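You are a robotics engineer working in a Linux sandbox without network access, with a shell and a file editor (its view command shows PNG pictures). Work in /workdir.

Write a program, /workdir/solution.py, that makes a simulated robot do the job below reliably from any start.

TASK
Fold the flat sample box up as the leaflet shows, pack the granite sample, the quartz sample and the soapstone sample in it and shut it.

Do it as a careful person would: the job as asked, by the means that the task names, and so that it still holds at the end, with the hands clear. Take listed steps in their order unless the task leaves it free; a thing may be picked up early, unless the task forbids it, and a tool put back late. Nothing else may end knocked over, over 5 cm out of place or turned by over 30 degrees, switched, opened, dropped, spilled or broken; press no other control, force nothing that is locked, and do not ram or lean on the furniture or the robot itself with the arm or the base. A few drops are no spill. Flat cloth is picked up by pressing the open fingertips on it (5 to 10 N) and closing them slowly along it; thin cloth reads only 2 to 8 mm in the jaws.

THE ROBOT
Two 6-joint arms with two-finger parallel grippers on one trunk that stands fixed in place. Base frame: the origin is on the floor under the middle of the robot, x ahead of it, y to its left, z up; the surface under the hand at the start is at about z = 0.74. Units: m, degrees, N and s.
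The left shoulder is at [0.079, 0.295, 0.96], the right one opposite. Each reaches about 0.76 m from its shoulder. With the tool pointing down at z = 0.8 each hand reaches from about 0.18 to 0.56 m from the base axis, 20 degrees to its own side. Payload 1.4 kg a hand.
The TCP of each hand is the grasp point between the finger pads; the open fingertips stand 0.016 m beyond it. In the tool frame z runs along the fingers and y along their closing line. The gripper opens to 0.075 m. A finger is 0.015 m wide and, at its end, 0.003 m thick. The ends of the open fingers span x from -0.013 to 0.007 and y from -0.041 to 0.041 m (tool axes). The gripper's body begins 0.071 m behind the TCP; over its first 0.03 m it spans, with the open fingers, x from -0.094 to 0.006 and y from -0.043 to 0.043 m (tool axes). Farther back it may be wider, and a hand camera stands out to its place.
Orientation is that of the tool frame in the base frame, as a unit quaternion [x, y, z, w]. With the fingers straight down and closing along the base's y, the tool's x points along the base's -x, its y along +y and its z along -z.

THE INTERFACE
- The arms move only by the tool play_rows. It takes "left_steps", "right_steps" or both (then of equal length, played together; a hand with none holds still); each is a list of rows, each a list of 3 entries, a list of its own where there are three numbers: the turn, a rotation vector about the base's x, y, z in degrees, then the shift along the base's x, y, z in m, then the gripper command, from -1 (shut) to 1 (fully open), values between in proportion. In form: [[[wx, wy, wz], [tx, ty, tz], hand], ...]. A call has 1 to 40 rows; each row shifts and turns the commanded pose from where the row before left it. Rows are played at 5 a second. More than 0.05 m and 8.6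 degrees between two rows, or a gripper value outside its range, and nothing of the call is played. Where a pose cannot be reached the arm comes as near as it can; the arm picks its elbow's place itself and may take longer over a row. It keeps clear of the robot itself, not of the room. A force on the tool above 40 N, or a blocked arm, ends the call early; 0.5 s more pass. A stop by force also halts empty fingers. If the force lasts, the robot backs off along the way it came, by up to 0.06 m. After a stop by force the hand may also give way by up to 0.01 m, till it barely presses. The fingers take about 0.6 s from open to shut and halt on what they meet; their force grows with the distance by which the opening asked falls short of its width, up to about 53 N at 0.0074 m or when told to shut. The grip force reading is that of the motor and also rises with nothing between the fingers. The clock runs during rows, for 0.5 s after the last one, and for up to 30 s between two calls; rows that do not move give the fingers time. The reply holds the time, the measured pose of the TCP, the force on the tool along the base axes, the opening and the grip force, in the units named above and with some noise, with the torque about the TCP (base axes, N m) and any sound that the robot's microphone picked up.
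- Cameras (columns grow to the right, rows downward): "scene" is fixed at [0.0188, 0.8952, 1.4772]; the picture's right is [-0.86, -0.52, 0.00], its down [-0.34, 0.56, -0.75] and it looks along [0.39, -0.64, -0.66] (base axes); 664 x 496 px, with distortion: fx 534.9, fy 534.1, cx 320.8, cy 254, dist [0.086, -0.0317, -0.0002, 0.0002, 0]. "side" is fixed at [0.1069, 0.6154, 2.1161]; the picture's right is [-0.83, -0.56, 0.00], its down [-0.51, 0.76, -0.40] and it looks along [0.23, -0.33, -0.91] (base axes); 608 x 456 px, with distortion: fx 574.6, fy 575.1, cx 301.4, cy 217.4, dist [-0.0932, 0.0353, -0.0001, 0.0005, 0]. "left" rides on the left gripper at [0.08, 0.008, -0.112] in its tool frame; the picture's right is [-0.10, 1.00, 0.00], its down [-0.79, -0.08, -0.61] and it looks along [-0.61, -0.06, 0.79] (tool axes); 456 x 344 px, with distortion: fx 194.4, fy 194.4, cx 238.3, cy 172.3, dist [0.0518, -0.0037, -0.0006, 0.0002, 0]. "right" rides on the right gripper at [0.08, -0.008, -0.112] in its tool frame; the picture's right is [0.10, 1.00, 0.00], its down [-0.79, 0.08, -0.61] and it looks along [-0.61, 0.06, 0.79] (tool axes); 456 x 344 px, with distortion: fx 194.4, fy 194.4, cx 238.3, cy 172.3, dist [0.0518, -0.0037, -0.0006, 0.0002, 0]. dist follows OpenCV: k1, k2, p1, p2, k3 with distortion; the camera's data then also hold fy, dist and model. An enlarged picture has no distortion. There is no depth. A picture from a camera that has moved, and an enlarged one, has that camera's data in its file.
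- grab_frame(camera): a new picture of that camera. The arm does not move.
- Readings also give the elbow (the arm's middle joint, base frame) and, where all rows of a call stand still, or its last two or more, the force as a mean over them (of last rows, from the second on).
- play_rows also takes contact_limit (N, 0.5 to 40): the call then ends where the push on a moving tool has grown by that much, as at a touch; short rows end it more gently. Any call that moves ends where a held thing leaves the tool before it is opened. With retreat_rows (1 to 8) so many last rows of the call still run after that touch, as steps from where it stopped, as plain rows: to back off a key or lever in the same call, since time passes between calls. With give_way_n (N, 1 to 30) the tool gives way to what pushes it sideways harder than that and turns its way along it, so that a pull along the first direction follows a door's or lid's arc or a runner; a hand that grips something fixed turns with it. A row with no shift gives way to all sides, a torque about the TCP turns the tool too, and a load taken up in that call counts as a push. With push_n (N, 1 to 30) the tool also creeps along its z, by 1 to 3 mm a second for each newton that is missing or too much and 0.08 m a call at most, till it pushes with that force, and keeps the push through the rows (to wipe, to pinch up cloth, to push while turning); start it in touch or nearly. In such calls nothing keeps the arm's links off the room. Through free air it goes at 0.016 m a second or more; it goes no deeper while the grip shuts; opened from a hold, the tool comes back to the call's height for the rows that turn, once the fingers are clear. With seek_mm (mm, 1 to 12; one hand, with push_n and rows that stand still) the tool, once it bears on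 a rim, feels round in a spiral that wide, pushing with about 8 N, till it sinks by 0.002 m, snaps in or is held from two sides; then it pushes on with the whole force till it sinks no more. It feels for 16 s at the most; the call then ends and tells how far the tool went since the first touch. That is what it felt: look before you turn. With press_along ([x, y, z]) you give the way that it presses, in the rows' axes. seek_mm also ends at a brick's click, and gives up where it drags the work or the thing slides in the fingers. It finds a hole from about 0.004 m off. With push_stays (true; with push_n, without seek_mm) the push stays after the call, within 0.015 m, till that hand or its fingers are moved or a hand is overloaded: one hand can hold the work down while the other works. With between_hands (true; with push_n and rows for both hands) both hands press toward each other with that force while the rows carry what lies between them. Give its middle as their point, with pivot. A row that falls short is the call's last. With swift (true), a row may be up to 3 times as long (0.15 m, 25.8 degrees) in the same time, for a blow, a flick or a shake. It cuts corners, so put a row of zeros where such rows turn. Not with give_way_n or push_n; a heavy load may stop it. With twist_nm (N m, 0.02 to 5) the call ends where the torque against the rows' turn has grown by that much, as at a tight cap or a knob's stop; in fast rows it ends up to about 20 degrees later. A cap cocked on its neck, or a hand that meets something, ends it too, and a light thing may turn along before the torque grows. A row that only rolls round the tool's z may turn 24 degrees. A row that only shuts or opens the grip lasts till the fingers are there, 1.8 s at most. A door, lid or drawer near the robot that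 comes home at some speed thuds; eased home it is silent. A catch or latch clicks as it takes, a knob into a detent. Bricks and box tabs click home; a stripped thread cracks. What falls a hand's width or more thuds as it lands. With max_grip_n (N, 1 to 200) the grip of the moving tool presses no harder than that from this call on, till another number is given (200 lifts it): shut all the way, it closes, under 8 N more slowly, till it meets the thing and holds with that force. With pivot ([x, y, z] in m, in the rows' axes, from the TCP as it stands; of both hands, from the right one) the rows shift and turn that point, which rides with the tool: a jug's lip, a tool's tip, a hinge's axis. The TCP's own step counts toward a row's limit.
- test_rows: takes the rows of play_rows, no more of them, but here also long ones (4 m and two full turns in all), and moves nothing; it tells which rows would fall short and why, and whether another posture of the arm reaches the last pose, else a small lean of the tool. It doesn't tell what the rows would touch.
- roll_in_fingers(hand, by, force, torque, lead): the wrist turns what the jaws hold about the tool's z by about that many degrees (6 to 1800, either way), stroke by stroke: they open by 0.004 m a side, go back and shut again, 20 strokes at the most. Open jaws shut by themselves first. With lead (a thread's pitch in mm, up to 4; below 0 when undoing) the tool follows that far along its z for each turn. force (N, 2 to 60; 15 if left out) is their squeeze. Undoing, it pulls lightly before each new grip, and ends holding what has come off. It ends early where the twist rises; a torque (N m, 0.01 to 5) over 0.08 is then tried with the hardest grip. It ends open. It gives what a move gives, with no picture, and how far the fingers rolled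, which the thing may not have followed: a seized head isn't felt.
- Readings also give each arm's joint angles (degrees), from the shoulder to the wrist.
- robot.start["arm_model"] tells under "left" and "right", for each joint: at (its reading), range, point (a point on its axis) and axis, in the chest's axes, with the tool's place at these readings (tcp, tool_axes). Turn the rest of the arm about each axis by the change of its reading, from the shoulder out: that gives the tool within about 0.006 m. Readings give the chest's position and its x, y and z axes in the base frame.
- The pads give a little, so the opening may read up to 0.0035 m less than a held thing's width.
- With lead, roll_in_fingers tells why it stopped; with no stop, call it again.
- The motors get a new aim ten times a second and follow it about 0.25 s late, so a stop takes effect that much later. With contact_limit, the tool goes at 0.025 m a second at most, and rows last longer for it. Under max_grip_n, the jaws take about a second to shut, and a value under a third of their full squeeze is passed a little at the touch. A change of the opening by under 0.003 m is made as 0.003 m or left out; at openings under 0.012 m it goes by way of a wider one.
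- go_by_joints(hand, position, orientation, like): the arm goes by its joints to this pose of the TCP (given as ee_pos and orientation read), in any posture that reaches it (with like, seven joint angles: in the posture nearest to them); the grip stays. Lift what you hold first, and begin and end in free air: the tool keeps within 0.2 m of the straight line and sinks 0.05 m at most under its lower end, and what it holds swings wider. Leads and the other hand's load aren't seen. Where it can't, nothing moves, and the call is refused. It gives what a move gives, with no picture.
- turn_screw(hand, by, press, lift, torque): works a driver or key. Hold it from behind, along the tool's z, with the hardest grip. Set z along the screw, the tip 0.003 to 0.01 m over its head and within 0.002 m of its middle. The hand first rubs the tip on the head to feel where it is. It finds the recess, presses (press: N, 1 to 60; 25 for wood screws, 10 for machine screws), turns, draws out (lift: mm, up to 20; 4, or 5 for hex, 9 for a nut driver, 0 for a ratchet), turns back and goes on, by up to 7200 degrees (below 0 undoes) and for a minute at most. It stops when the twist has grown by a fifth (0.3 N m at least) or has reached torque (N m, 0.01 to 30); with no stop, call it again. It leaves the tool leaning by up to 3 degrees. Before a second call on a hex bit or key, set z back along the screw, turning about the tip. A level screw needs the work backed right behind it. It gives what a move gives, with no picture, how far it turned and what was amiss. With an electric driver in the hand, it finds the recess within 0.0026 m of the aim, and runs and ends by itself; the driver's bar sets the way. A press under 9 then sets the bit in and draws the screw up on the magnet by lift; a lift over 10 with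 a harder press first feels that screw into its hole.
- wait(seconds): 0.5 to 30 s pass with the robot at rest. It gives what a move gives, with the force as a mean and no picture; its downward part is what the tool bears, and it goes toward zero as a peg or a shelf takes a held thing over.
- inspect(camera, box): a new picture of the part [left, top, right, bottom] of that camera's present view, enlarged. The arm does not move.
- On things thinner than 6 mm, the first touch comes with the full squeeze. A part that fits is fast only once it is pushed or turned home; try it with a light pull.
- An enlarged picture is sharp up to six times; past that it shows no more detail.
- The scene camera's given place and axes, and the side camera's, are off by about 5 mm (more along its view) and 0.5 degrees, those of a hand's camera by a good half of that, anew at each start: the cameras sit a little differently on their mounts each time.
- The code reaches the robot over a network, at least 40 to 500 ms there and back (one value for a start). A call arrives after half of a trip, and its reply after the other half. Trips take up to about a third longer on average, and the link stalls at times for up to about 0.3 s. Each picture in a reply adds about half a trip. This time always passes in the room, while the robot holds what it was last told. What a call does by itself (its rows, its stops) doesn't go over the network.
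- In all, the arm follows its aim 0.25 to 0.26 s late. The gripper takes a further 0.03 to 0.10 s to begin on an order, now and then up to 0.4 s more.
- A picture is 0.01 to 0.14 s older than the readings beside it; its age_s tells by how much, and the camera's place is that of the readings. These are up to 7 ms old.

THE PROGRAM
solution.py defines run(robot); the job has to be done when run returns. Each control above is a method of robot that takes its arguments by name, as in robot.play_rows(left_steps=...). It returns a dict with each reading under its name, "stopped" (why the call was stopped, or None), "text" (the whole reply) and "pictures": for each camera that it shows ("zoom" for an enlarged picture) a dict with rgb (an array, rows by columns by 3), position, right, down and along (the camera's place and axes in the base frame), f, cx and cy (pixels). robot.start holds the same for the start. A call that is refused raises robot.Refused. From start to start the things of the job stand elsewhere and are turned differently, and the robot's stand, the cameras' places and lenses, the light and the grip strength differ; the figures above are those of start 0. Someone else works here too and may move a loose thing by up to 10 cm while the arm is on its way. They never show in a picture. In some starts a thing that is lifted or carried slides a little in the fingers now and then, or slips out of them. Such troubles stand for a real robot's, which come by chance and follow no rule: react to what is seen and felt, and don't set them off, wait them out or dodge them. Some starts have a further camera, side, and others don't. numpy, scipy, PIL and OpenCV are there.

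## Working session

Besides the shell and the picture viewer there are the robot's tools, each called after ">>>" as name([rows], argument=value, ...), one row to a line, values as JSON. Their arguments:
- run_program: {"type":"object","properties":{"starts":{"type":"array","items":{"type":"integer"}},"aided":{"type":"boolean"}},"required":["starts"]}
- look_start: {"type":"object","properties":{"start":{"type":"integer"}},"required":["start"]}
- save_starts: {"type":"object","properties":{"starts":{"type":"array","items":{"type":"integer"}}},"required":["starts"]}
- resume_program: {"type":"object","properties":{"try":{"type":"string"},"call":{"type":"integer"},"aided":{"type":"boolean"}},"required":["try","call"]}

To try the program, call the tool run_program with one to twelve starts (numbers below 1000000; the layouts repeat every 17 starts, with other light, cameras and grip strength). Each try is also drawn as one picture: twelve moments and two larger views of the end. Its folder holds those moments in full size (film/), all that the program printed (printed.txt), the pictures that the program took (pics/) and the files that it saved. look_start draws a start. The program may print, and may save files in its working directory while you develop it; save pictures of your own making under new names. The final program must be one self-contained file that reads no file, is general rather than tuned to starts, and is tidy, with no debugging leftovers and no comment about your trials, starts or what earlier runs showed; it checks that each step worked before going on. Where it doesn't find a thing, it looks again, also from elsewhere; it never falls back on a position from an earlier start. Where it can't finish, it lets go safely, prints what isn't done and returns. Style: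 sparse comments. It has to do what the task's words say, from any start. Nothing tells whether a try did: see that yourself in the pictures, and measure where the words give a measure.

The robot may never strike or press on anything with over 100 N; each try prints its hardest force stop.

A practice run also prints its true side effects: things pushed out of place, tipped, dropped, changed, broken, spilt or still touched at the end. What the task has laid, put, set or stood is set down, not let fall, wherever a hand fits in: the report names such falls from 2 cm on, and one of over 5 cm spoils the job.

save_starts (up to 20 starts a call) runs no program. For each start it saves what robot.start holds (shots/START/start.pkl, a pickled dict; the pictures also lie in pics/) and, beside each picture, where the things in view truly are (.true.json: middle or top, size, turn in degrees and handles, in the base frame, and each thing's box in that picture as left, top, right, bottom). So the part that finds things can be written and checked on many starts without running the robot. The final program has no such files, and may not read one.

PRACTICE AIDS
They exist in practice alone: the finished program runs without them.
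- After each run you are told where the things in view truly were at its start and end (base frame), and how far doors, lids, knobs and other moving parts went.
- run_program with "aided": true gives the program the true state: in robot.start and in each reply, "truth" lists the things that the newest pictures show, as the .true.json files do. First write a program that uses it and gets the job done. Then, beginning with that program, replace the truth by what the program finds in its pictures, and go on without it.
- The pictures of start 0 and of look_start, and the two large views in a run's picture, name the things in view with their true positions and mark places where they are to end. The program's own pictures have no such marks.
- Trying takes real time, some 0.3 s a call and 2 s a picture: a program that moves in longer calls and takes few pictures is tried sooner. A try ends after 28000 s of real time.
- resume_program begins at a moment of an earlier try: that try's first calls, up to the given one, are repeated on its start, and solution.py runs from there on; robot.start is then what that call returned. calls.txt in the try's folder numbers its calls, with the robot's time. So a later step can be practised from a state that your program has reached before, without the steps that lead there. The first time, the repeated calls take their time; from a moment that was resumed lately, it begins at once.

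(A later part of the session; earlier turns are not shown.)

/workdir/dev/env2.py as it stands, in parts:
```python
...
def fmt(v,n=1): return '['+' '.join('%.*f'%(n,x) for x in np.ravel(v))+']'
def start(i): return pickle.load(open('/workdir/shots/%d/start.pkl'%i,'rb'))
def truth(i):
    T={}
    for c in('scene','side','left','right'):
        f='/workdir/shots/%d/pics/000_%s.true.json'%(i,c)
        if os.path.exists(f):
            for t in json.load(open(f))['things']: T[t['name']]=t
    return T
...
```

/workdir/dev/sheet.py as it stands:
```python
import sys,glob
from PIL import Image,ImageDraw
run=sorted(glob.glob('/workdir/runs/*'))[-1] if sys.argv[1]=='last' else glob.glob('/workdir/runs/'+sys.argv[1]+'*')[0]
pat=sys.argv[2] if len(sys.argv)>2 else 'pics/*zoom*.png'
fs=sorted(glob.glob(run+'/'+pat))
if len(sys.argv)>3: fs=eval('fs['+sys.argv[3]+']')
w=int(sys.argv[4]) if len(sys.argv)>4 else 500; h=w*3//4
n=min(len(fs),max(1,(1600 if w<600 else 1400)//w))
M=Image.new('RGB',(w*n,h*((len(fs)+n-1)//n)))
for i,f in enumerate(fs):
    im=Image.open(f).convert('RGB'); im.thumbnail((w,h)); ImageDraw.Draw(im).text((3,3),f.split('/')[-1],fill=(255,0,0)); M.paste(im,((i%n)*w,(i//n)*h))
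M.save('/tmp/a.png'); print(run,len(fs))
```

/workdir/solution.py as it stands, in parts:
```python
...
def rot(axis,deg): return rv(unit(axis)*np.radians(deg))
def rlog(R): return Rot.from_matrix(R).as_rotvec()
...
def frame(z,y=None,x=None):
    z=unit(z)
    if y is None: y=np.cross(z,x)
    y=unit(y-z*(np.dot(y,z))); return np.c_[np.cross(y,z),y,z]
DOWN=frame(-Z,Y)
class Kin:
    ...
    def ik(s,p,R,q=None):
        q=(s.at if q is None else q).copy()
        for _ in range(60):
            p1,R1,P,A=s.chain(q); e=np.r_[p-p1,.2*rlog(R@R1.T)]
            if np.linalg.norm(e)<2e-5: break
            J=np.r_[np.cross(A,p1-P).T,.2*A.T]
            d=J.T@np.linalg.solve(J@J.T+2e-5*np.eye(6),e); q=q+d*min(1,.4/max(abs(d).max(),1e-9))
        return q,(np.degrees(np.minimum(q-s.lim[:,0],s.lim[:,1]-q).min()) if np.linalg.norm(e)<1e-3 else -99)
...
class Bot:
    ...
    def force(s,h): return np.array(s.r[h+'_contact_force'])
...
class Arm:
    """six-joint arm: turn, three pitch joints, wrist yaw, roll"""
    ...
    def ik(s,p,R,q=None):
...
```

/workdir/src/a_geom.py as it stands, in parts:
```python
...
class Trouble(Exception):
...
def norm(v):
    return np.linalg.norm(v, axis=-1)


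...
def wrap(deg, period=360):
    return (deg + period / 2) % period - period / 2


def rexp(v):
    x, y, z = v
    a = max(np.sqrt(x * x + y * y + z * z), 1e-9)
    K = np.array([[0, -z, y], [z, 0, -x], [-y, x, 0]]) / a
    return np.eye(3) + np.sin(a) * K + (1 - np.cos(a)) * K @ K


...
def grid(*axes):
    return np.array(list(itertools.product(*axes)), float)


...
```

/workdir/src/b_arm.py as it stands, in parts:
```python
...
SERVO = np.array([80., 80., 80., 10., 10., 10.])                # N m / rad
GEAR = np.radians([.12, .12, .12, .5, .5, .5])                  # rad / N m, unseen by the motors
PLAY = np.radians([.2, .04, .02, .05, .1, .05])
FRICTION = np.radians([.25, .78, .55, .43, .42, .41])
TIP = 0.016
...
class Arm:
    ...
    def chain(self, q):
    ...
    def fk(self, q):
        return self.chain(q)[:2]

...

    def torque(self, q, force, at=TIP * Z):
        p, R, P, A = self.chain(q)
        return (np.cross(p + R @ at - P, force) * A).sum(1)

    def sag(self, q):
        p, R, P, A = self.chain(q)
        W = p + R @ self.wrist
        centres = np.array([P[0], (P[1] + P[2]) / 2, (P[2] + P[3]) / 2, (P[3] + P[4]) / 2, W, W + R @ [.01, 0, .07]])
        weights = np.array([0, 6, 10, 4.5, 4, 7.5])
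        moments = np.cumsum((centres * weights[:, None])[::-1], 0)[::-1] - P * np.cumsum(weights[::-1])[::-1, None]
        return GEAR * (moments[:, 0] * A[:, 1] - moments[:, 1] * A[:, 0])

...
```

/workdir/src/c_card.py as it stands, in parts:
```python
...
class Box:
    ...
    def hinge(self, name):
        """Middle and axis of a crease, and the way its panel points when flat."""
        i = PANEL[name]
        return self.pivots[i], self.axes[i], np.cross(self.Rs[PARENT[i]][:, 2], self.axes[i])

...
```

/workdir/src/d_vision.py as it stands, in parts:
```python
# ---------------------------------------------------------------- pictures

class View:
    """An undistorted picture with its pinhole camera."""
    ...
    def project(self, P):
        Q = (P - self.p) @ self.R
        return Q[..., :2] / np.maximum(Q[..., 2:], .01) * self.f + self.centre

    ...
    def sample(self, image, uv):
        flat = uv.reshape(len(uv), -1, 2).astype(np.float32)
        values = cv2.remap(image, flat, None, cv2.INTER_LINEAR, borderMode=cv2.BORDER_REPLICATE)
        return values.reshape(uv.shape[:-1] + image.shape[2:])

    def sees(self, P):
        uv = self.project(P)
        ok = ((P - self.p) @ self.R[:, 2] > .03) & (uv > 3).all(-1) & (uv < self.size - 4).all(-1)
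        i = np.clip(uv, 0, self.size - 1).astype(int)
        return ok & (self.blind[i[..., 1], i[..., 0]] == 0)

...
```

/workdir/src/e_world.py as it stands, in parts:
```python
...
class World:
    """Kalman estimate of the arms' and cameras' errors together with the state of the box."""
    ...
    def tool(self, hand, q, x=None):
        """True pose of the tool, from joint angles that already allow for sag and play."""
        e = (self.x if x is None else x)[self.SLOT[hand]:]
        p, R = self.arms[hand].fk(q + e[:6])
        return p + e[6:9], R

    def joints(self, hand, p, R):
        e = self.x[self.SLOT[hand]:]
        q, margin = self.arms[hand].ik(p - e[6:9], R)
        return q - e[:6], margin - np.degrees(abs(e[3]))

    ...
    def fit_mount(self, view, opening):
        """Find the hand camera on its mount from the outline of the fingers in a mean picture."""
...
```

```bash
cd /workdir; python3 dev/sheet.py 002 'pics/*zoom*.png' ':' 530; cat runs/015_start12/solution.py | tail -n 45
```

```text
/workdir/runs/002_start1 6
def true_pose(B,h):
    o,Rb=boxframe(B); c=B.grab(h); p,R=B.pose(h); o,Rb=boxframe(B)
    k,n,N,sd=fit_flat(c,o,Rb,own_mask(c,p,R,B.r[h+'_opening']))
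    dR=axes(k)@axes(c).T; pt=k['position']+dR@(p-c['position'])
    log('true',h,n,N,'tcp err',fmt((pt-p)*1000),'rot',fmt(np.degrees(rlog(dR))),'sd',fmt(sd[:3]*1000),'tip',fmt(((pt+dR@R@[0,0,.016])-o)@Rb*1000))
    return pt,dR@R
KP=np.array([80,80,80,10,10,10.])
def loaded(K,p,R,F,c=None,q0=None,M=(0,0,0)):
    """command pose that leaves the tool at p,R while it pushes with F at the point c"""
    q=K.ik(p,R,q0)[0]; c=p if c is None else c
    tau=K.jac(q).T@np.r_[F,np.cross(c-p,F)+M]
    return K.chain(q+tau/KP)[:2]
def run(robot):
    B=Bot(robot); K=Kin(robot.start,'left'); KR=Kin(robot.start,'right')
    o,Rb=boxframe(B); W=lambda u,v,z: o+Rb@[u,v,z]; U,V,_=Rb.T
    Rt=lambda a: frame(-Z*np.cos(np.radians(a))-V*np.sin(np.radians(a)),-V)
    RR=frame(-Z*np.cos(.5)-U*np.sin(.5),-U)
    G=lambda w: w/.0375-1
    def at(O,a,w,F=None):
        p=O-Rt(a)@[0,-w/2,.016]
        return (p,Rt(a),G(w)) if F is None else (*loaded(K,p,Rt(a),F,O),G(w))
    def tip(): p,R=B.pose('left'); return p+R@[0,-B.r['left_opening']/2,.016]
    def look(t=''):
        B.zoom('scene',cube(W(-.11,0.1,0.02),.06)); log(t,'p',fmt((tip()-p0)@Rb*1000),'F',fmt(B.force('left')@Rb),B.angles(),B.T['flat sample box']['centre']); return B.angles().get('left back ear',0)
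    log(K.ik(*at(W(-.122,.135,.01),10,.03)[:2]))
    B.path({'left':[at(W(-.122,.130,.1),10,.03)],'right':[(W(.0,0,.12),RR,-1)]})
    B.path({'left':[at(W(-.124,.130,.012),10,.03)],'right':[(W(.0,0,.026),RR,-1)]})
    for h in('right','left'): touch(B,h)
    ph,Rh=B.pose('right'); hold=lambda F: (*loaded(KR,ph,Rh,F,ph+Rh[:,2]*.016),-1)
    B.go('right',*hold(-Z*12)); B.show('right')
    p0=tip(); look(); B.go('left',*at(p0,10,.03)); B.go('left',*at(p0-V*.008,10,.03,-V*5-Z),step=.004); p0=tip(); look()
    L=.049
    for th in range(5,61,5):
        t=np.radians(th); rad=V*np.cos(t)+Z*np.sin(t); tan=-V*np.sin(t)+Z*np.cos(t)
        B.go('left',*at(p0-V*L+rad*L,10,.03,-rad*6+tan*2.5),step=.004)
        if th%10: continue
        a=look(th)
        if th>10 and a<th/3: B.by('left',Z*.05); return
    B.go('left',*at(p0-V*L+rad*(L+.01),10,.03),step=.005); look('rel')
    H=p0-V*L
    for th in (90,120,150):
        B.go('left',*at(H+V*.06+Z*.07,10,0)); B.go('left',*at(H+V*.055+Z*.012,10,0))
        B.path({'left':[at(H+(V*np.cos(t)+Z*np.sin(t))*.04+V*.003,10,0,(-V*np.sin(t)+Z*np.cos(t))*(2 if t>.7 else 0)) for t in np.radians(np.arange(20,th+1,5))]},step=.008)
        look(th); B.go('left',*at(tip()+V*.05+Z*.04,10,0)); look('rel')
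    B.call('wait',seconds=20); look('wait')
```

View /tmp/a.png

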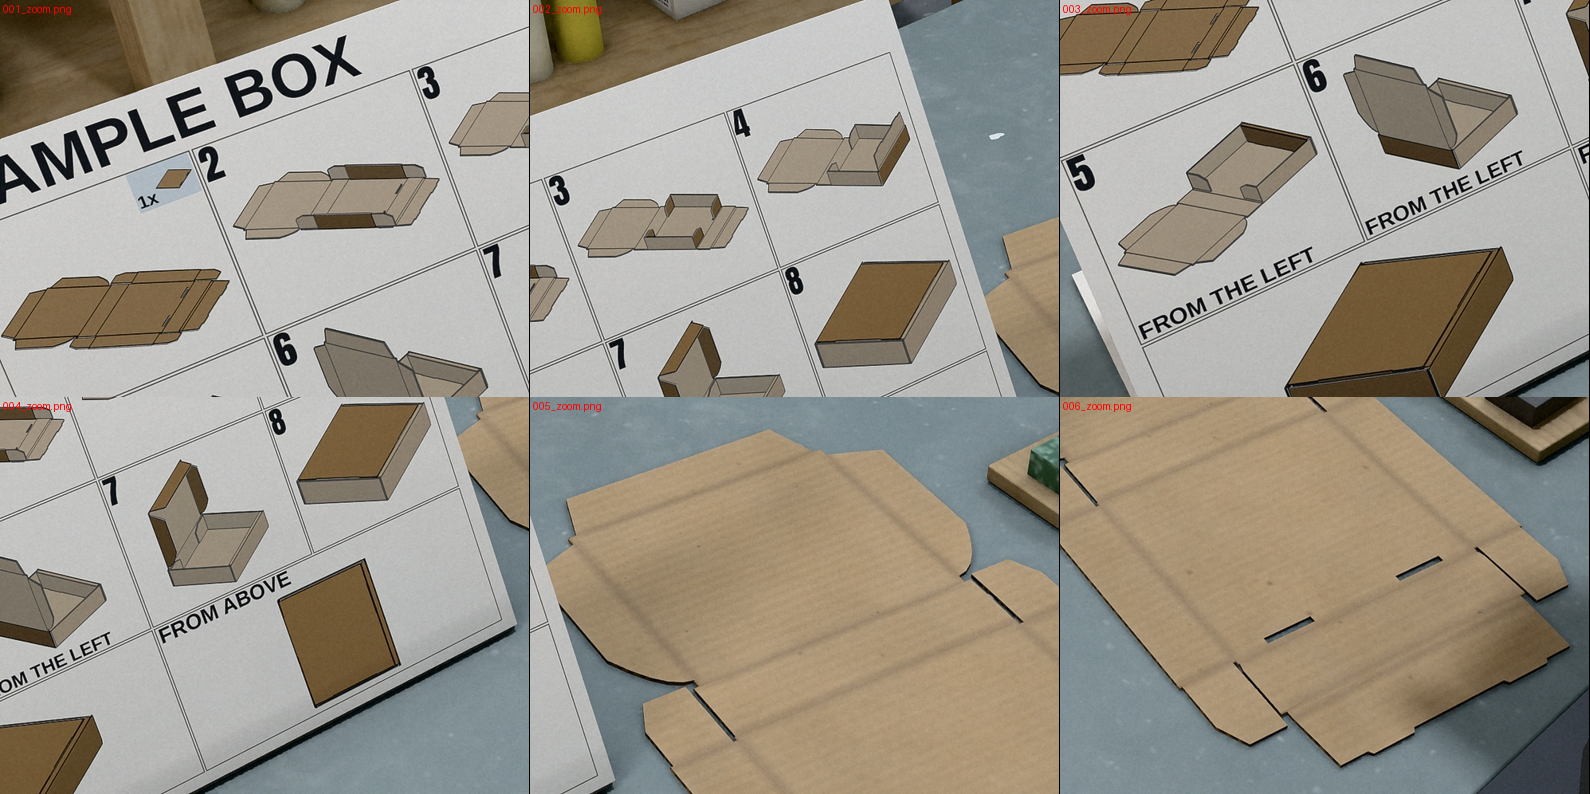

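```bash
cd /workdir; cat > /tmp/top.py <<'EOF'
exec(open('/workdir/dev/env2.py').read())
ims=[]
for i in range(17):
    s=start(i); T=truth(i)
    xs=np.arange(.95,.05,-.003); ys=np.arange(.75,-.35,-.003)
    P=np.stack(np.broadcast_arrays(xs[:,None],ys[None,:],.74),-1)
    c='side' if 'side' in s['pictures'] else 'scene'
    v=View(s['pictures'][c]); im=v.sample(v.rgb,v.project(P)).copy(); im[~v.sees(P)]=0
    px=lambda p:(int((.75-p[1])/.003),int((.95-p[0])/.003))
    b=T['flat sample box']; st=np.zeros(20); st[:3]=b['centre']; st[5]=np.radians(b['yaw']); B=Box(st)
    for p in B.rim()[RIM_HINGE==0]: cv2.circle(im,px(p),1,(255,0,0),-1)
    for x in(.2,.4,.6,.8):
        for y in(-.2,0,.2,.4,.6): cv2.circle(im,px((x,y)),2,(0,0,255),-1)
    cv2.putText(im,'%d %s %d'%(i,c,b['yaw']),(3,15),0,.5,(255,255,0),1); ims.append(im)
ims+=[ims[0]*0]*3
cv2.imwrite('/tmp/a.png',np.vstack([np.hstack(ims[i:i+5]) for i in range(0,20,5)])[...,::-1])
EOF
python3 /tmp/top.py
```

```text
(no output)
```

View /tmp/a.png

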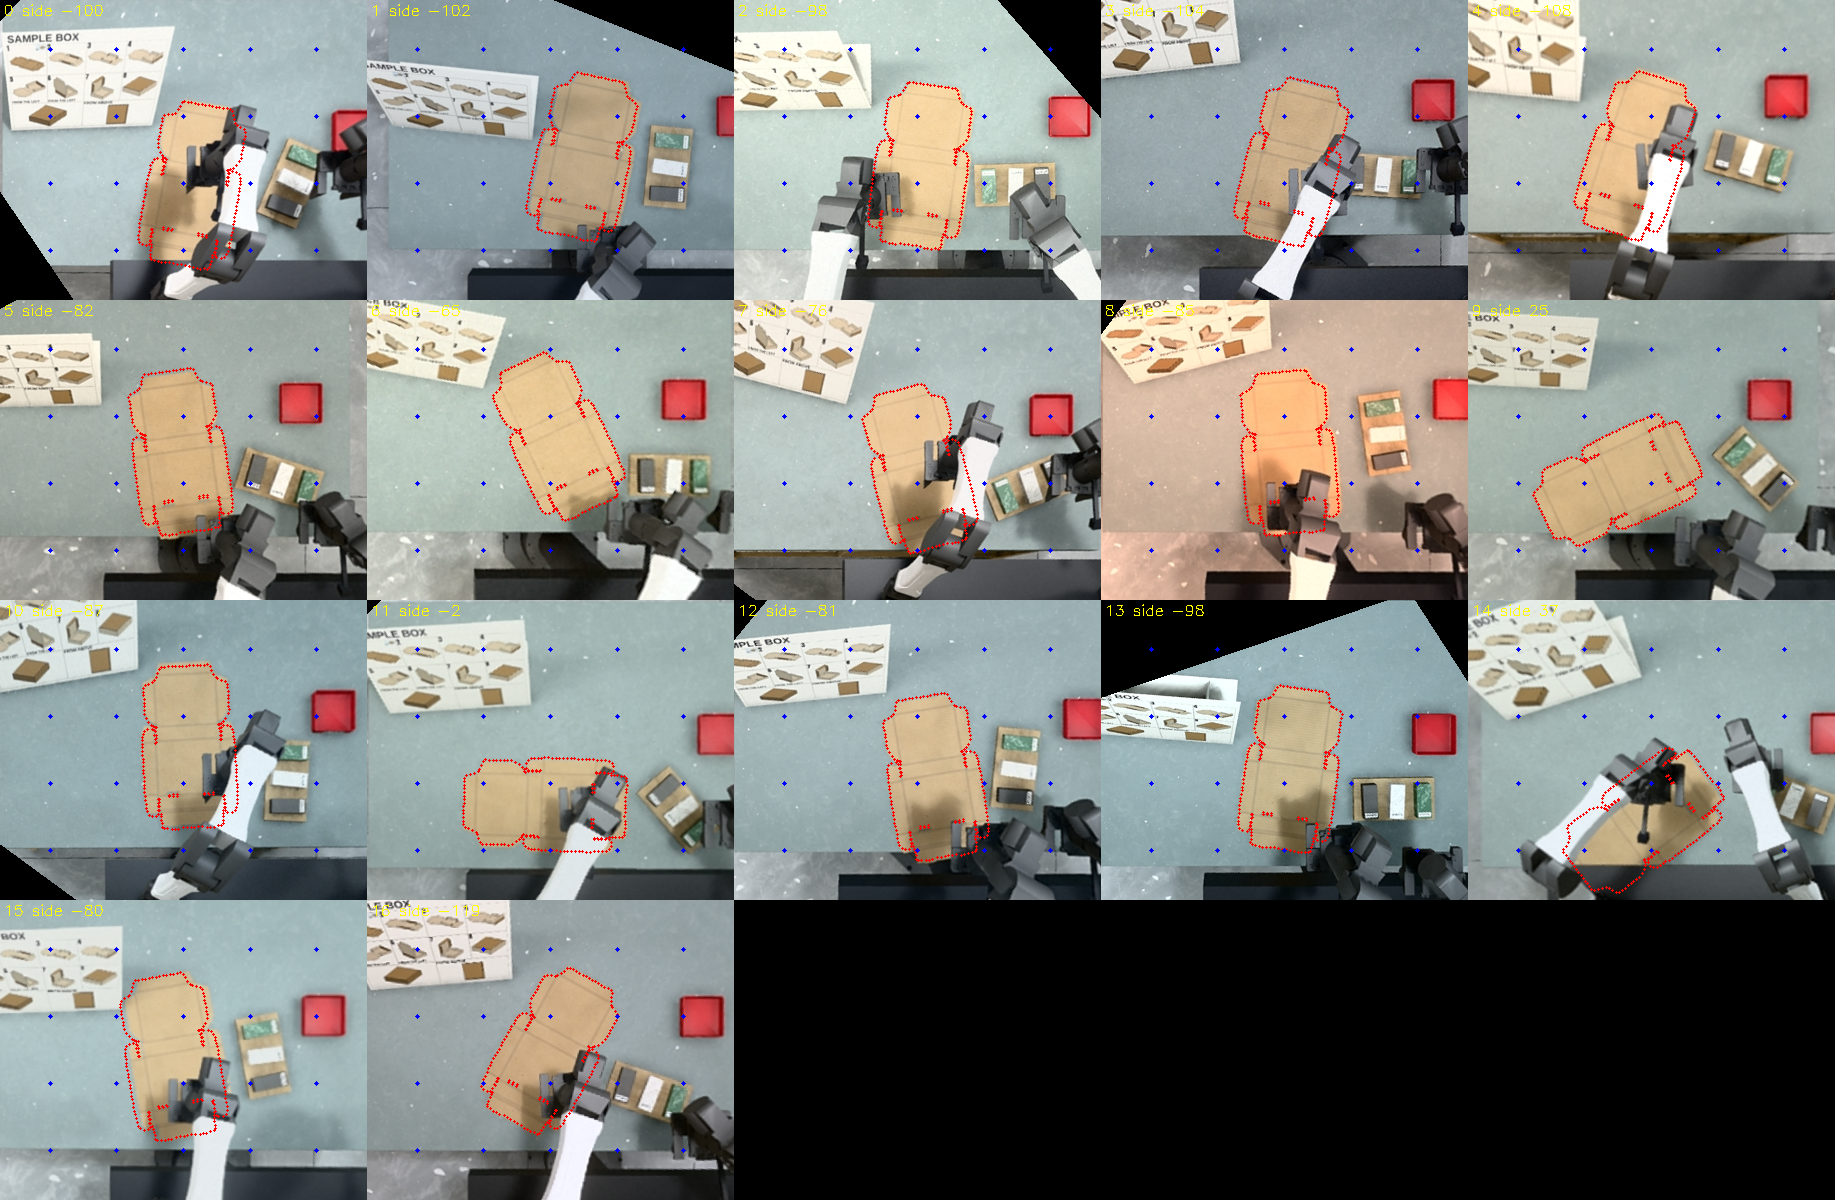

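```bash
cd /workdir; cat runs/019_start12/calls.txt | head -12; tail -n 40 runs/019_start12/solution.py; cat dev/lib0.py; python3 - <<'EOF'
exec(open('/workdir/dev/env2.py').read())
s=start(12); print([k for k in s if k not in('pictures',)]); print({k:(v if k!='rgb' else v.shape) for k,v in s['pictures']['left'].items()})
rec=pickle.load(open('/workdir/runs/019_start12/rec.pkl','rb'))
for h in SIDE:
    A=Arm(s,h); E=[];L=[]
    for cmd,r in rec:
        q=np.radians(r[h+'_joint angles'])[A.joints]; p,R=A.fk(q); Rr=Rotation.from_quat(r[h+'_orientation']).as_matrix()
        E.append(np.r_[(np.array(r[h+'_ee_pos'])-p)*1000,np.degrees(rlog(Rr@R.T))]); L.append(np.degrees(A.ik(*cmd[h])[0]-q))
    E=np.array(E);L=np.array(L); print(h,len(E),fmt(E.mean(0),2),fmt(E.std(0),2),'lag',fmt(np.percentile(L,10,0),2),fmt(np.percentile(L,90,0),2))
print(rec[5][1])
EOF
```

```text
1 3.3 s play_rows
2 7.1 s play_rows
3 11.4 s play_rows
4 12.8 s wait
5 13.1 s grab_frame
6 16.6 s play_rows
7 18.0 s wait
8 18.3 s grab_frame
9 24.4 s play_rows
10 25.8 s wait
11 26.1 s grab_frame
12 29.1 s play_rows
            t=R@(p-Q@p)+t; R=R@Q
        return R@s.p0+t,R@s.R0,np.array(P),np.array(A)
    def jac(s,q):
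        p,R,P,A=s.chain(q); return np.r_[np.cross(A,p-P).T,A.T]
    def ik(s,p,R,q=None):
        W=p+R@s.wrist; d=W-s.pt[0]; az=np.arctan2(d[1],d[0]); r=np.array([np.cos(az),np.sin(az),0]); t=np.array([-r[1],r[0],0]); z=R[:,2]
        yaw=np.arcsin(np.clip(z@t,-1,1)); pitch=np.arctan2(-z[2],z@r)
        if pitch<-np.pi/2: pitch+=2*np.pi
        a=np.hypot(d[0],d[1])-(s.pt[1,0]-s.pt[0,0])-s.l3*np.cos(pitch); b=W[2]-s.pt[1,2]+s.l3*np.sin(pitch); L=np.hypot(a,b)
        c=(L*L-s.l1**2-s.l2**2)/(2*s.l1*s.l2); el=np.arccos(np.clip(c,-1,1))
        q2=np.arctan2(a,b)-np.arctan2(s.l2*np.sin(el),s.l1+s.l2*np.cos(el)); q3=el+s.bend
        n=r*np.sin(pitch)+Z*np.cos(pitch); roll=np.arctan2(np.cross(-n,R[:,0])@z,-n@R[:,0])
        q=np.array([az*s.ax[0,2],q2,q3,pitch-q2-q3+np.pi/2,np.pi/2+yaw*s.ax[4,2],roll*s.ax[5,0]])
        m=np.degrees(min(np.minimum(q-s.lim[:,0],s.lim[:,1]-q).min(),el-.15))
        return q,(m if c<1 else -9-100*(c-1))
def run(robot):
    B=Bot(robot); A={h:Arm(robot.start,h) for h in B.cmd}; o,Rb=boxframe(B); rg=np.random.default_rng(int(o[0]*1000))
    HULL=np.vstack(hand_hulls(.075)+[np.array([[.095,y,z] for y in(-.03,.03) for z in(-.09,-.14)])]); RP=np.vstack([p[m==''] for p,n,m in RIM.values()])@Rb.T+o
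    def clear(h,q):
        p,R=A[h].chain(q)[:2]; P=HULL@R.T+p; P=np.vstack([P,p+R@A[h].wrist+cube(0,.05)])
        return P[:,2].min()>.785 and not ((P[:,0]>.5)&(P[:,1]>.2)&(P[:,2]<1.0)).any() and not ((P[:,0]<.18)&(P[:,2]<.98)).any()
    def route(h,q0,q1): return [q0+(q1-q0)*t for t in np.linspace(0,1,int(abs(q1-q0).max()/.08)+2)[1:]]
    def travel(h,q1): B.path({h:[A[h].chain(q)[:2]+(None,) for q in route(h,A[h].ik(*B.cmd[h])[0],q1)]},step=.045,turn=8)
    park={'left':(np.array([.28,.5,.98]),DOWN),'right':(np.array([.28,-.42,.98]),DOWN)}
    for h in('right','left'): travel(h,A[h].ik(*park[h])[0])
    D=[]
    for h in B.cmd:
        c=robot.start['pictures'][h]; p0,R0=np.array(robot.start[h+'_ee_pos']),Rot.from_quat(robot.start[h+'_orientation']).as_matrix()
        cp,cR=R0.T@(c['position']-p0),R0.T@axes(c); n=0
        while n<22:
            p=o+Rb@[rg.uniform(-.18,.18),rg.uniform(-.15,.25),rg.uniform(.06,.16)]; a=rg.uniform(0,6.28)
            R=rot([np.cos(a),np.sin(a),0],rg.uniform(0,55))@rot(Z,rg.uniform(-180,180))@DOWN
            q,m=A[h].ik(p,R)
            if m<6 or not all(clear(h,x) for x in route(h,A[h].ik(*B.cmd[h])[0],q)): continue
            k=placed(c,p+R@cp,R@cR); uv=project(k,RP); d=RP-k['position']; ok=(uv>10).all(1)&(uv<[446,334]).all(1)&(d@k['along']>.5*np.linalg.norm(d,axis=1))
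            if ok.mean()<.75: continue
            travel(h,q); B.call('wait',seconds=.6); k=B.grab(h); n+=1
            D.append(dict(h=h,pic=k,r={a:b for a,b in B.r.items() if a.startswith(h)},cmd=B.cmd[h]))
        travel(h,A[h].ik(*park[h])[0])
    pickle.dump((D,o,Rb,robot.start['pictures'],B.grab('scene'),B.grab('side'),B.T),open('cal.pkl','wb'))
import numpy as np, pickle, json
from scipy.spatial.transform import Rotation as Rot
np.set_printoptions(precision=4,suppress=True,linewidth=200)
LOG=open('log.txt','w')
def log(*a): print(*a,file=LOG,flush=True)
def project(c,P):
    d=np.atleast_2d(P)-c['position']; z=d@c['along']; x=d@c['right']/z; y=d@c['down']/z
    if 'dist' in c:
        k1,k2,p1,p2,k3=c['dist']; r=x*x+y*y; g=1+r*(k1+r*(k2+r*k3))
        x,y=x*g+2*p1*x*y+p2*(r+2*x*x),y*g+p1*(r+2*y*y)+2*p2*x*y
    return np.c_[c['f']*x+c['cx'],c.get('fy',c['f'])*y+c['cy']]
def zoom(robot,cam,P,pad=5):
    c=robot.start['pictures'][cam]; uv=project(c,P); h,w=c['rgb'].shape[:2]
    b=[max(0,uv[:,0].min()-pad),max(0,uv[:,1].min()-pad),min(w,uv[:,0].max()+pad),min(h,uv[:,1].max()+pad)]
    return robot.inspect(camera=cam,box=[int(v) for v in b])
def cube(p,r): return np.array([[a,b,c] for a in(-r,r) for b in(-r,r) for c in(-r,r)])+p
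['stopped', 'text', 'clock', 'left_ee_pos', 'left_orientation', 'left_contact_force', 'left_moment', 'left_opening', 'left_gripper_force', 'left_joint angles', 'left_elbow', 'right_ee_pos', 'right_orientation', 'right_contact_force', 'right_moment', 'right_opening', 'right_gripper_force', 'right_joint angles', 'right_elbow', 'chest position', 'chest axes', 'arm_model']
{'position': array([0.2276, 0.1334, 1.1117]), 'right': array([ 0.1012,  0.9949, -0.0101]), 'down': array([ 0.7854, -0.0737,  0.6145]), 'along': array([ 0.6106, -0.07  , -0.7888]), 'f': 194.4, 'cx': 238.3, 'cy': 172.3, 'fy': 194.4, 'dist': array([ 0.0518, -0.0037, -0.0006,  0.0002,  0.    ]), 'model': 'radial', 'age_s': 0.03, 'rgb': (344, 456, 3)}
left 48 [-0.22 -0.02 -0.12 -0.00 -0.00 0.01] [0.21 0.27 0.19 0.05 0.06 0.04] lag [-0.37 -0.88 -0.50 -0.65 -0.44 -0.57] [0.34 0.76 0.65 0.42 0.44 0.33]
right 48 [0.10 0.05 -0.11 -0.02 -0.00 0.03] [0.21 0.20 0.26 0.06 0.06 0.06] lag [-0.33 -0.93 -0.70 -0.63 -0.46 -0.33] [0.45 0.76 0.71 0.61 0.45 0.59]
{'stopped': None, 'clock': 29.1, 'left_ee_pos': [0.335, 0.2674, 0.8668], 'left_orientation': [0.685, 0.682, 0.228, 0.114], 'left_contact_force': [4.1, -0.8, 0.0], 'left_moment': [-0.04, 0.13, 0.02], 'left_opening': 0.075, 'left_gripper_force': 0.0, 'left_joint angles': [27.1, -6.0, 0.0, 146.0, 18.3, 110.5, -67.2], 'left_elbow': [0.0528, 0.3029, 1.223], 'right_ee_pos': [0.2808, -0.4194, 0.9778], 'right_orientation': [-0.001, 1.0, -0.003, -0.001], 'right_contact_force': [2.0, -0.2, 0.6], 'right_moment': [-0.05, 0.0, 0.0], 'right_opening': 0.075, 'right_gripper_force': 0.0, 'right_joint angles': [-24.1, 3.9, 0.0, 101.1, 74.9, 90.4, -24.2], 'right_elbow': [0.0951, -0.3149, 1.2228], "left joints allow a turn about the tool's z of": [50.0, -200.0], 'chest position': [-0.0, 0.0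, 0.9601], 'chest axes': [[1.0, 0.0, 0.0], [0.0, 1.0, 0.0], [0.0, 0.0, 1.0]]}
```

```bash
cd /workdir; python3 - <<'EOF'
import re
s=open('src/b_arm.py').read()
s=s.replace('''    def torque(self, q, force, at=TIP * Z):
        p, R, P, A = self.chain(q)
        return (np.cross(p + R @ at - P, force) * A).sum(1)
''','''    def torque(self, q, pushes):
        """Joint torques for forces that the tool puts on the world, each at a point of the tool."""
        p, R, P, A = self.chain(q)
        return sum(((np.cross(p + R @ at - P, force) * A).sum(1) for at, force in pushes), np.zeros(6))
''')
open('src/b_arm.py','w').write(s)
EOF
cat > src/f_motion.py <<'EOF'
# ---------------------------------------------------------------- motion

OPEN = 0.075


def fingertip(side, gap, x=0.):
    """Inner corner of a fingertip in the tool frame."""
    return np.array([x, side * gap / 2, TIP])


class Way:
    """A true pose of the tool, with its opening and the pushes that it is to give."""

    def __init__(self, R, point, at=(0, 0, 0), gap=None, pushes=()):
        self.R, self.p, self.gap, self.pushes = R, point - R @ at, gap, pushes

    def moved(self, shift, gap=None):
        return Way(self.R, self.p + shift, gap=self.gap if gap is None else gap)


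class Hand:
    """Turns true poses into commands for a soft arm, and its readings into joint angles."""

    def __init__(self, start, name):
        self.name, self.arm = name, Arm(start, name)
        self.lead, self.load, self.asked = np.zeros(6), np.zeros(6), OPEN
        self.read(start)
        self.halt()
        camera = View(start['pictures'][name])
        p, R = self.pose
        self.mount = R.T @ (camera.p - p), R.T @ camera.R

    def read(self, reply):
        if self.name + '_ee_pos' in reply:
            R = Rotation.from_quat(reply[self.name + '_orientation']).as_matrix()
            self.pose = np.array(reply[self.name + '_ee_pos']), R
            self.q = (self.arm.ik(*self.pose)[0] + np.radians(reply[self.name + '_joint angles'])[self.arm.joints]) / 2
            self.gap, self.squeeze = reply[self.name + '_opening'], reply[self.name + '_gripper_force']
            self.force = np.array(reply[self.name + '_contact_force'])

    def halt(self):
        self.aim, self.goal, self.load = self.q.copy(), self.q.copy(), np.zeros(6)
        self.trim = np.zeros(6)

    @property
    def posture(self):
        return self.q + self.arm.sag(self.q) - PLAY * self.lead - GEAR * self.load

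    def command(self, q, pushes=()):
        self.load = self.arm.torque(q, pushes)
        goal = q - self.arm.sag(q) + GEAR * self.load
        self.lead = np.clip(self.lead + (goal - self.goal) / np.radians(.15), -1, 1)
        self.goal = goal
        return goal + self.load / SERVO + (.9 * FRICTION + PLAY) * self.lead + self.trim

    def step(self, q):
        (p0, R0), (p1, R1) = self.arm.fk(self.aim), self.arm.fk(q)
        self.aim = q
        return np.degrees(rlog(R1 @ R0.T)), p1 - p0


class Body:
    """The robot's two hands and its cameras."""

    def __init__(self, robot):
        self.robot = robot
        self.hands = {name: Hand(robot.start, name) for name in SIDE}
        self.fixed = {name: View(picture) for name, picture in robot.start['pictures'].items() if name not in SIDE}
        self.world = World({n: h.arm for n, h in self.hands.items()}, {n: h.posture for n, h in self.hands.items()})

    def call(self, control, **arguments):
        reply = getattr(self.robot, control)(**arguments)
        for hand in self.hands.values():
            hand.read(reply)
        return reply

    def here(self, name):
        hand = self.hands[name]
        p, R = self.world.tool(name, hand.posture)
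        return Way(R, p, gap=hand.asked)

    def play(self, aims, pace=.02, turn=6., **options):
        """Play joint aims and openings, as many for each hand; tells whether all were played."""
        rows = {name: [] for name in aims}
        for row in zip(*aims.values()):
            moves = [self.hands[name].step(q) for name, (q, _) in zip(aims, row)]
            n = int(max(max(norm(w) / turn, norm(d) / pace) for w, d in moves)) + 1
            for name, (_, gap), (w, d) in zip(aims, row, moves):
                hand = self.hands[name]
                gaps = np.linspace(hand.asked, hand.asked if gap is None else np.clip(gap, 0, OPEN), n + 1)[1:]
                rows[name] += [[(w / n).tolist(), (d / n).tolist(), float(2 * g / OPEN - 1)] for g in gaps]
                hand.asked = gaps[-1]
        total = len(next(iter(rows.values())))
        for part in np.array_split(np.arange(total), (total + 39) // 40):
            reply = self.call('play_rows', **{name + '_steps': rows[name][part[0]:part[-1] + 1] for name in rows}, **options)
            if reply['stopped'] or any('out of reach' in key for key in reply):
                for name in rows:
                    self.hands[name].halt()
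                return False
        return True

    def follow(self, paths, **options):
        aims = {}
        for name, ways in paths.items():
            aims[name] = []
            for way in ways:
                q, margin = self.world.joints(name, way.p, way.R)
                if margin < -3:
                    raise Trouble('the %s hand cannot reach its work' % name)
                aims[name].append((q, way))
        return self.play({name: [(self.hands[name].command(q, way.pushes), way.gap) for q, way in aims[name]]
                          for name in aims}, **options)

    def glide(self, name, way, step=.012, **options):
        """Move on a straight line, easing the pushes in."""
        here = self.here(name)
        w = rlog(way.R @ here.R.T)
        n = int(max(norm(way.p - here.p) / step, norm(w) / .1)) + 1
        ways = [Way(rexp(w * t) @ here.R, here.p + (way.p - here.p) * t, gap=way.gap, pushes=way.pushes)
                for t in np.linspace(0, 1, n + 1)[1:]]
        return self.follow({name: ways}, **options)

    def settle(self, name, way, tolerance=.0008):
        """Work the friction's lag out of a pose in free air."""
        hand = self.hands[name]
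        self.glide(name, way)
        for _ in range(3):
            here = self.here(name)
            if norm(here.p - way.p) + .05 * norm(rlog(here.R @ way.R.T)) < tolerance:
                break
            miss = self.world.joints(name, way.p, way.R)[0] - hand.posture
            off = abs(miss) > np.radians(.07)
            stuck = off & (miss * hand.lead > 0)
            hand.trim += np.clip(miss, -.02, .02) * np.where(stuck, 1, .5 * off)
            hand.lead = np.where(off, np.sign(miss), hand.lead)
            self.follow({name: [way]})

    def jaws(self, name, gap, rows=1, **options):
        return self.play({name: [(self.hands[name].aim, gap)] * rows}, **options)

    def view(self, name, picture):
        view = View(picture)
        view.name = name
        view.mount = self.hands[name].mount if name in SIDE else (self.fixed[name].p, self.fixed[name].R)
        view.postures = {n: (h.posture, h.gap) for n, h in self.hands.items()}
        return self.world.aim(view)

    def picture(self, name, around=None):
        """A picture of a camera, enlarged to the given points if there are any."""
        if around is None:
            return self.view(name, self.call('grab_frame', camera=name)['pictures'][name])
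        camera = self.fixed[name]
        uv = camera.project(around)
        low, high = np.clip(uv.min(0) - 12, 0, camera.size - 60), np.clip(uv.max(0) + 12, 60, camera.size)
        reply = self.call('inspect', camera=name, box=[int(v) for v in np.r_[low, np.maximum(high, low + 60)]])
        return self.view(name, reply['pictures']['zoom'])
EOF
cat > dev/wrap.py <<'EOF'


# ================================================================ development harness
import pickle, glob, sys, io, traceback, time
np.set_printoptions(precision=4,suppress=True,linewidth=200)
LOG=open('log.txt','w')
def log(*a): print(*a,file=LOG,flush=True)
def fmt(v,n=1): return '['+' '.join('%.*f'%(n,x) for x in np.ravel(v))+']'
TRUE_NAME={'front':'front wall','top':'wall top','inner':'inner wall','back':'back wall','left':'left side','right':'right side','left wing':'left lid wing','right wing':'right lid wing'}
class Proxy:
    def __init__(s,robot):
        s.r=robot; s.start=robot.start; s.Refused=robot.Refused; s.n=0; s.T={}; s.fresh={}; s.note(robot.start); s.clock=0
    def note(s,r):
        if 'truth' in r:
            s.fresh={t['name'].replace('flat sample box ',''):t for t in r['truth']}; s.T.update(s.fresh)
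        s.clock=r.get('clock',0)
    def __getattr__(s,name):
        if name.startswith('_'): raise AttributeError(name)
        def f(**k):
            s.n+=1; r=getattr(s.r,name)(**k); s.note(r)
            odd={a:b for a,b in r.items() if a not in s.start and a not in('truth','pictures') and 'allow a turn' not in a}
            if r.get('stopped') or odd: log('   #%d'%s.n,name,'STOP' if r.get('stopped') else '',str(r.get('stopped') or '')[:160],str(odd)[:260])
            return r
        return f
    def angles(s): return {n:s.T[TRUE_NAME.get(n,n)]['now'] for n in NAMES[1:] if 'now' in s.T.get(TRUE_NAME.get(n,n),{})}
def short(d): return ' '.join('%s=%.0f'%(''.join(w[0] for w in n.split()) if ' ' in n else n,a) for n,a in d.items() if abs(a)>.9)
class _P(pickle.Pickler):
    def persistent_id(s,o):
        if isinstance(o,Proxy): return 'robot'
        if isinstance(o,type) and globals().get(o.__name__) is o and o.__name__ not in('Rotation','cKDTree'): return o.__name__
    def reducer_override(s,o):
        c=type(o)
        if not isinstance(o,(type,Proxy)) and globals().get(c.__name__) is c and hasattr(o,'__dict__') and c.__name__ not in('Rotation','cKDTree'):
            import copyreg; return copyreg._reconstructor,(c,object,None),o.__dict__
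        return NotImplemented
class _U(pickle.Unpickler):
    def persistent_load(s,i): return s.robot if i=='robot' else globals()[i]
def checkpoint(B,tag):
    r=B.robot; _P(open('ck_%d.pkl'%r.n,'wb')).dump((B,r.n,r.T,list(r.start))); log('== checkpoint',tag,'call',r.n,'t',r.clock,'|',short(r.angles()))
def restore(robot,run,n):
    u=_U(open(glob.glob('/workdir/runs/%s*/ck_%d.pkl'%(run,n))[0],'rb')); u.robot=robot
    B,robot.n,T,keys=u.load(); robot.T={**T,**robot.T}; robot.start={**dict.fromkeys(keys),**robot.start}; return B
def dump(o,name): _P(open(name,'wb')).dump(o)
EOF
cat > mk.sh <<'EOF'
#!/bin/bash
cd /workdir; (for f in src/*.py; do cat $f; echo; echo; done; cat dev/wrap.py dev/tools.py -) > solution.py; python3 -m py_compile solution.py
EOF
cat > dev/tools.py <<'EOF'
def travel0(B,h,way,gap=None):
    H=B.hands[h]; q1=B.world.joints(h,way.p,way.R)[0]; q0=H.posture
    B.play({h:[(H.command(q0+(q1-q0)*t),way.gap) for t in np.linspace(0,1,int(abs(q1-q0).max()/.08)+2)[1:]]},pace=.045,turn=8)
def look0(B,cams,tag=''):
    box=B.world.box; V=[B.picture(c,None if c in SIDE else box.rim()) for c in cams if c in SIDE or c in B.fixed]
    s=B.world.fit(V); box=B.world.box; t=B.robot.T['flat sample box']
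    log('look',tag,cams,'%.2f'%s,'box err',fmt((box.p-t['centre'])[:2]*1000),'yaw %.1f'%(box.yaw-t['yaw']),short(box.angle)); return V
def boot(robot):
    B=Body(robot); W=B.world; t=robot.T['flat sample box']; W.put(t['centre'],t['yaw'],.002,1)
    for h in SIDE: W.fit_mount(B.view(h,robot.start['pictures'][h]),B.hands[h].gap)
    travel0(B,'right',Way(DOWN,np.array([.28,-.3,.98]))); box=W.box
    for u,v,a,tl in((0,-.02,0,0),(-.05,.1,50,20),(.03,.08,-50,-20),(0,.1,170,10)):
        R=rot(X,tl)@rot(Z,a)@DOWN; p=box.at(u,v,.13)
        if W.joints('left',p,R)[1]<3: continue
        travel0(B,'left',Way(R,p)); look0(B,['left']+(['scene','side'] if a==50 else []))
    return B
def state(B,h,tag,at=None,pic=True):
    r=B.robot; w=B.here(h); box=B.world.box; H=B.hands[h]
    if pic: B.picture('scene',w.p+grid(*[(-.05,.05)]*3))
    t=r.T['flat sample box']
    log(tag,'#%d'%r.n,'tips',*[fmt((w.p+w.R@fingertip(s,H.gap)-box.p)@box.R*1000) for s in(1,-1)],'gap %.1f sq %.0f'%(H.gap*1000,H.squeeze),'F',fmt(H.force@box.R,0),'|',short(r.angles()),fmt(np.array(t['centre'])*1000,0),t['yaw'],t['tilt'])
EOF
./mk.sh <<'EOF'
def run(robot):
    robot=Proxy(robot); B=boot(robot); W=B.world; h='left'; checkpoint(B,'boot')
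    box=W.box; piv,ax,out=box.hinge('left'); L=.0428; a=.027
    k=1
    R0=frame(-Z,out)
    if W.joints(h,piv,R0)[1]<W.joints(h,piv,frame(-Z,-out))[1]: k=-1
    def way(tau,gap,up=0,pushes=(),ask=None):
        R=rot(ax,tau)@frame(-Z,k*out)
        foot=piv-out*a+Z*(.0015+up)
        return Way(R,foot,at=fingertip(-k,gap)+[0,-k*.003*(tau>0),0],gap=gap if ask is None else ask,pushes=pushes)
    travel0(B,h,way(-2.3,OPEN,.05)); look0(B,[h]); box=W.box; piv,ax,out=box.hinge('left')
    B.settle(h,way(-2.3,OPEN,.008)); look0(B,[h]); box=W.box; piv,ax,out=box.hinge('left')
    B.settle(h,way(-2.3,OPEN,.004)); state(B,h,'hover'); checkpoint(B,'hover')
    def pushes(gap,N,T): return [(fingertip(-k,gap),-Z*N),(fingertip(k,gap),T)]
    B.follow({h:[way(-2.3,OPEN,0,pushes(OPEN,3,-Z*3))]},pace=.005); state(B,h,'touch')
    B.follow({h:[way(-2.3,.07,0,pushes(.07,20,-Z*2))]*1},pace=.01); state(B,h,'press')
    B.jaws(h,0,max_grip_n=15); state(B,h,'squeeze')
    for th in (5,10,20,30,45,60,75):
        e=np.array([a+L*cos(th)+.0015*sin(th),L*sin(th)-.0015*cos(th)-.0015]); tau=np.degrees(np.arctan2(e[1],e[0])); gap=norm(e)
        tan=rot(ax,th)@Z
        B.follow({h:[way(tau,gap,0,[(fingertip(-k,gap),-Z*28-(tan@out)*out*7),(fingertip(k,gap),tan*7)],0)]},pace=.01); state(B,h,'th %d tau %.0f gap %.0f'%(th,tau,gap*1000))
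        if th>15 and robot.angles()['left']<5: break
    B.jaws(h,.06,max_grip_n=200); B.glide(h,B.here(h).moved(Z*.05)); state(B,h,'end')
EOF
```

```text
(no output)
```

>>> run_program(starts=[5], aided=true)

```text
start 5: the program ran to its end; ended at 50 s after 44 calls; force stops 0; side effects: none; picture: runs/020_start5/film.png
truly, at the start (base frame, m): flat sample box middle [0.427, 0.203, 0.741], turned -82.0 degrees; granite sample middle [0.448, -0.008, 0.764], turned -106.0 degrees; flat sample box inside top [0.429, 0.203, 0.743], turned -82.0 degrees; quartz sample middle [0.424, -0.082, 0.764], turned -111.0 degrees; soapstone sample middle [0.4, -0.157, 0.764], turned -107.0 degrees; stone sample board middle [0.424, -0.082, 0.747], turned -108.0 degrees; flat sample box wall top middle [0.3, 0.186, 0.741], turned to -0.0 degrees (shut 90.0, open 0.0); flat sample box inner wall middle [0.276, 0.182, 0.741], turned to 0.0 degrees (shut 90.0, open 0.0); flat sample box front wall middle [0.325, 0.189, 0.741], turned to -0.0 degrees (shut 90.0, open 0.0); flat sample box right front ear middle [0.339, 0.072, 0.741], turned to -0.0 degrees (shut 90.0, open 0.0); flat sample box right side middle [0.443, 0.086, 0.741], turned to 0.0 degrees (shut 90.0, open 0.0); flat sample box left front ear middle [0.307, 0.306, 0.741], turned to -0.0 degrees (shut 90.0, open 0.0); flat sample box left side middle [0.411, 0.32, 0.741], turned to 0.0 degrees (shut 90.0, open 0.0); flat sample box back wall middle [0.53, 0.217, 0.741], turned to -0.0 degrees (shut 90.0, open 0.0); flat sample box right back ear middle [0.545, 0.1, 0.741], turned to 0.0 degrees (shut 90.0, open 0.0); flat sample box left back ear middle [0.513, 0.334, 0.741], turned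 to 0.0 degrees (shut 90.0, open 0.0)
truly, at the end (base frame, m): flat sample box middle [0.428, 0.207, 0.742], turned -82.0 degrees; granite sample middle [0.448, -0.008, 0.764], turned -106.0 degrees; flat sample box inside top [0.429, 0.207, 0.743], turned -82.0 degrees; quartz sample middle [0.424, -0.082, 0.764], turned -111.0 degrees; soapstone sample middle [0.4, -0.157, 0.764], turned -107.0 degrees; flat sample box left side middle [0.412, 0.323, 0.748], turned to 16.2 degrees (shut 90.0, open 0.0); flat sample box left back ear middle [0.514, 0.337, 0.747], turned to 0.0 degrees (shut 90.0, open 0.0); flat sample box left front ear middle [0.308, 0.309, 0.748], turned to 0.0 degrees (shut 90.0, open 0.0); flat sample box back wall middle [0.53, 0.221, 0.742], turned to -0.0 degrees (shut 90.0, open 0.0); flat sample box front wall middle [0.325, 0.194, 0.742], turned to 0.0 degrees (shut 90.0, open 0.0); flat sample box wall top middle [0.301, 0.19, 0.742], turned to -0.0 degrees (shut 90.0, open 0.0); flat sample box inner wall middle [0.277, 0.187, 0.742], turned to -0.0 degrees (shut 90.0, open 0.0); flat sample box right side middle [0.443, 0.09, 0.742], turned to 0.0 degrees (shut 90.0, open 0.0); flat sample box left lid wing middle [0.616, 0.341, 0.742], turned to 0.0 degrees (shut 90.0, open 0.0); flat sample box lid middle [0.627, 0.234, 0.741], turned to -0.0 degrees (shut 90.0, open 0.0); flat sample box right back ear middle [0.545, 0.104, 0.742], turned to 0.0 degrees (shut 90.0, open 0.0)
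truly, parts that move: flat sample box wall top turns from 90 (shut) to 0 (open) degrees: -0 at the start, -0 to -0 on the way, -0 at the end; flat sample box inner wall turns from 90 (shut) to 0 (open) degrees: 0 at the start, 0 to 0 on the way, -0 at the end; flat sample box front wall turns from 90 (shut) to 0 (open) degrees: -0 at the start, -0 to -0 on the way, 0 at the end; flat sample box right front ear turns from 90 (shut) to 0 (open) degrees: -0 at the start, -0 to -0 on the way, -0 at the end; flat sample box right side turns from 90 (shut) to 0 (open) degrees: 0 at the start, 0 to 0 on the way, 0 at the end; flat sample box left front ear turns from 90 (shut) to 0 (open) degrees: -0 at the start, -0 to -0 on the way, 0 at the end; flat sample box left side turns from 90 (shut) to 0 (open) degrees: 0 at the start, 0 to 41.1 on the way, 16.2 at the end; flat sample box back wall turns from 90 (shut) to 0 (open) degrees: -0 at the start, -0 to -0 on the way, -0 at the end
```

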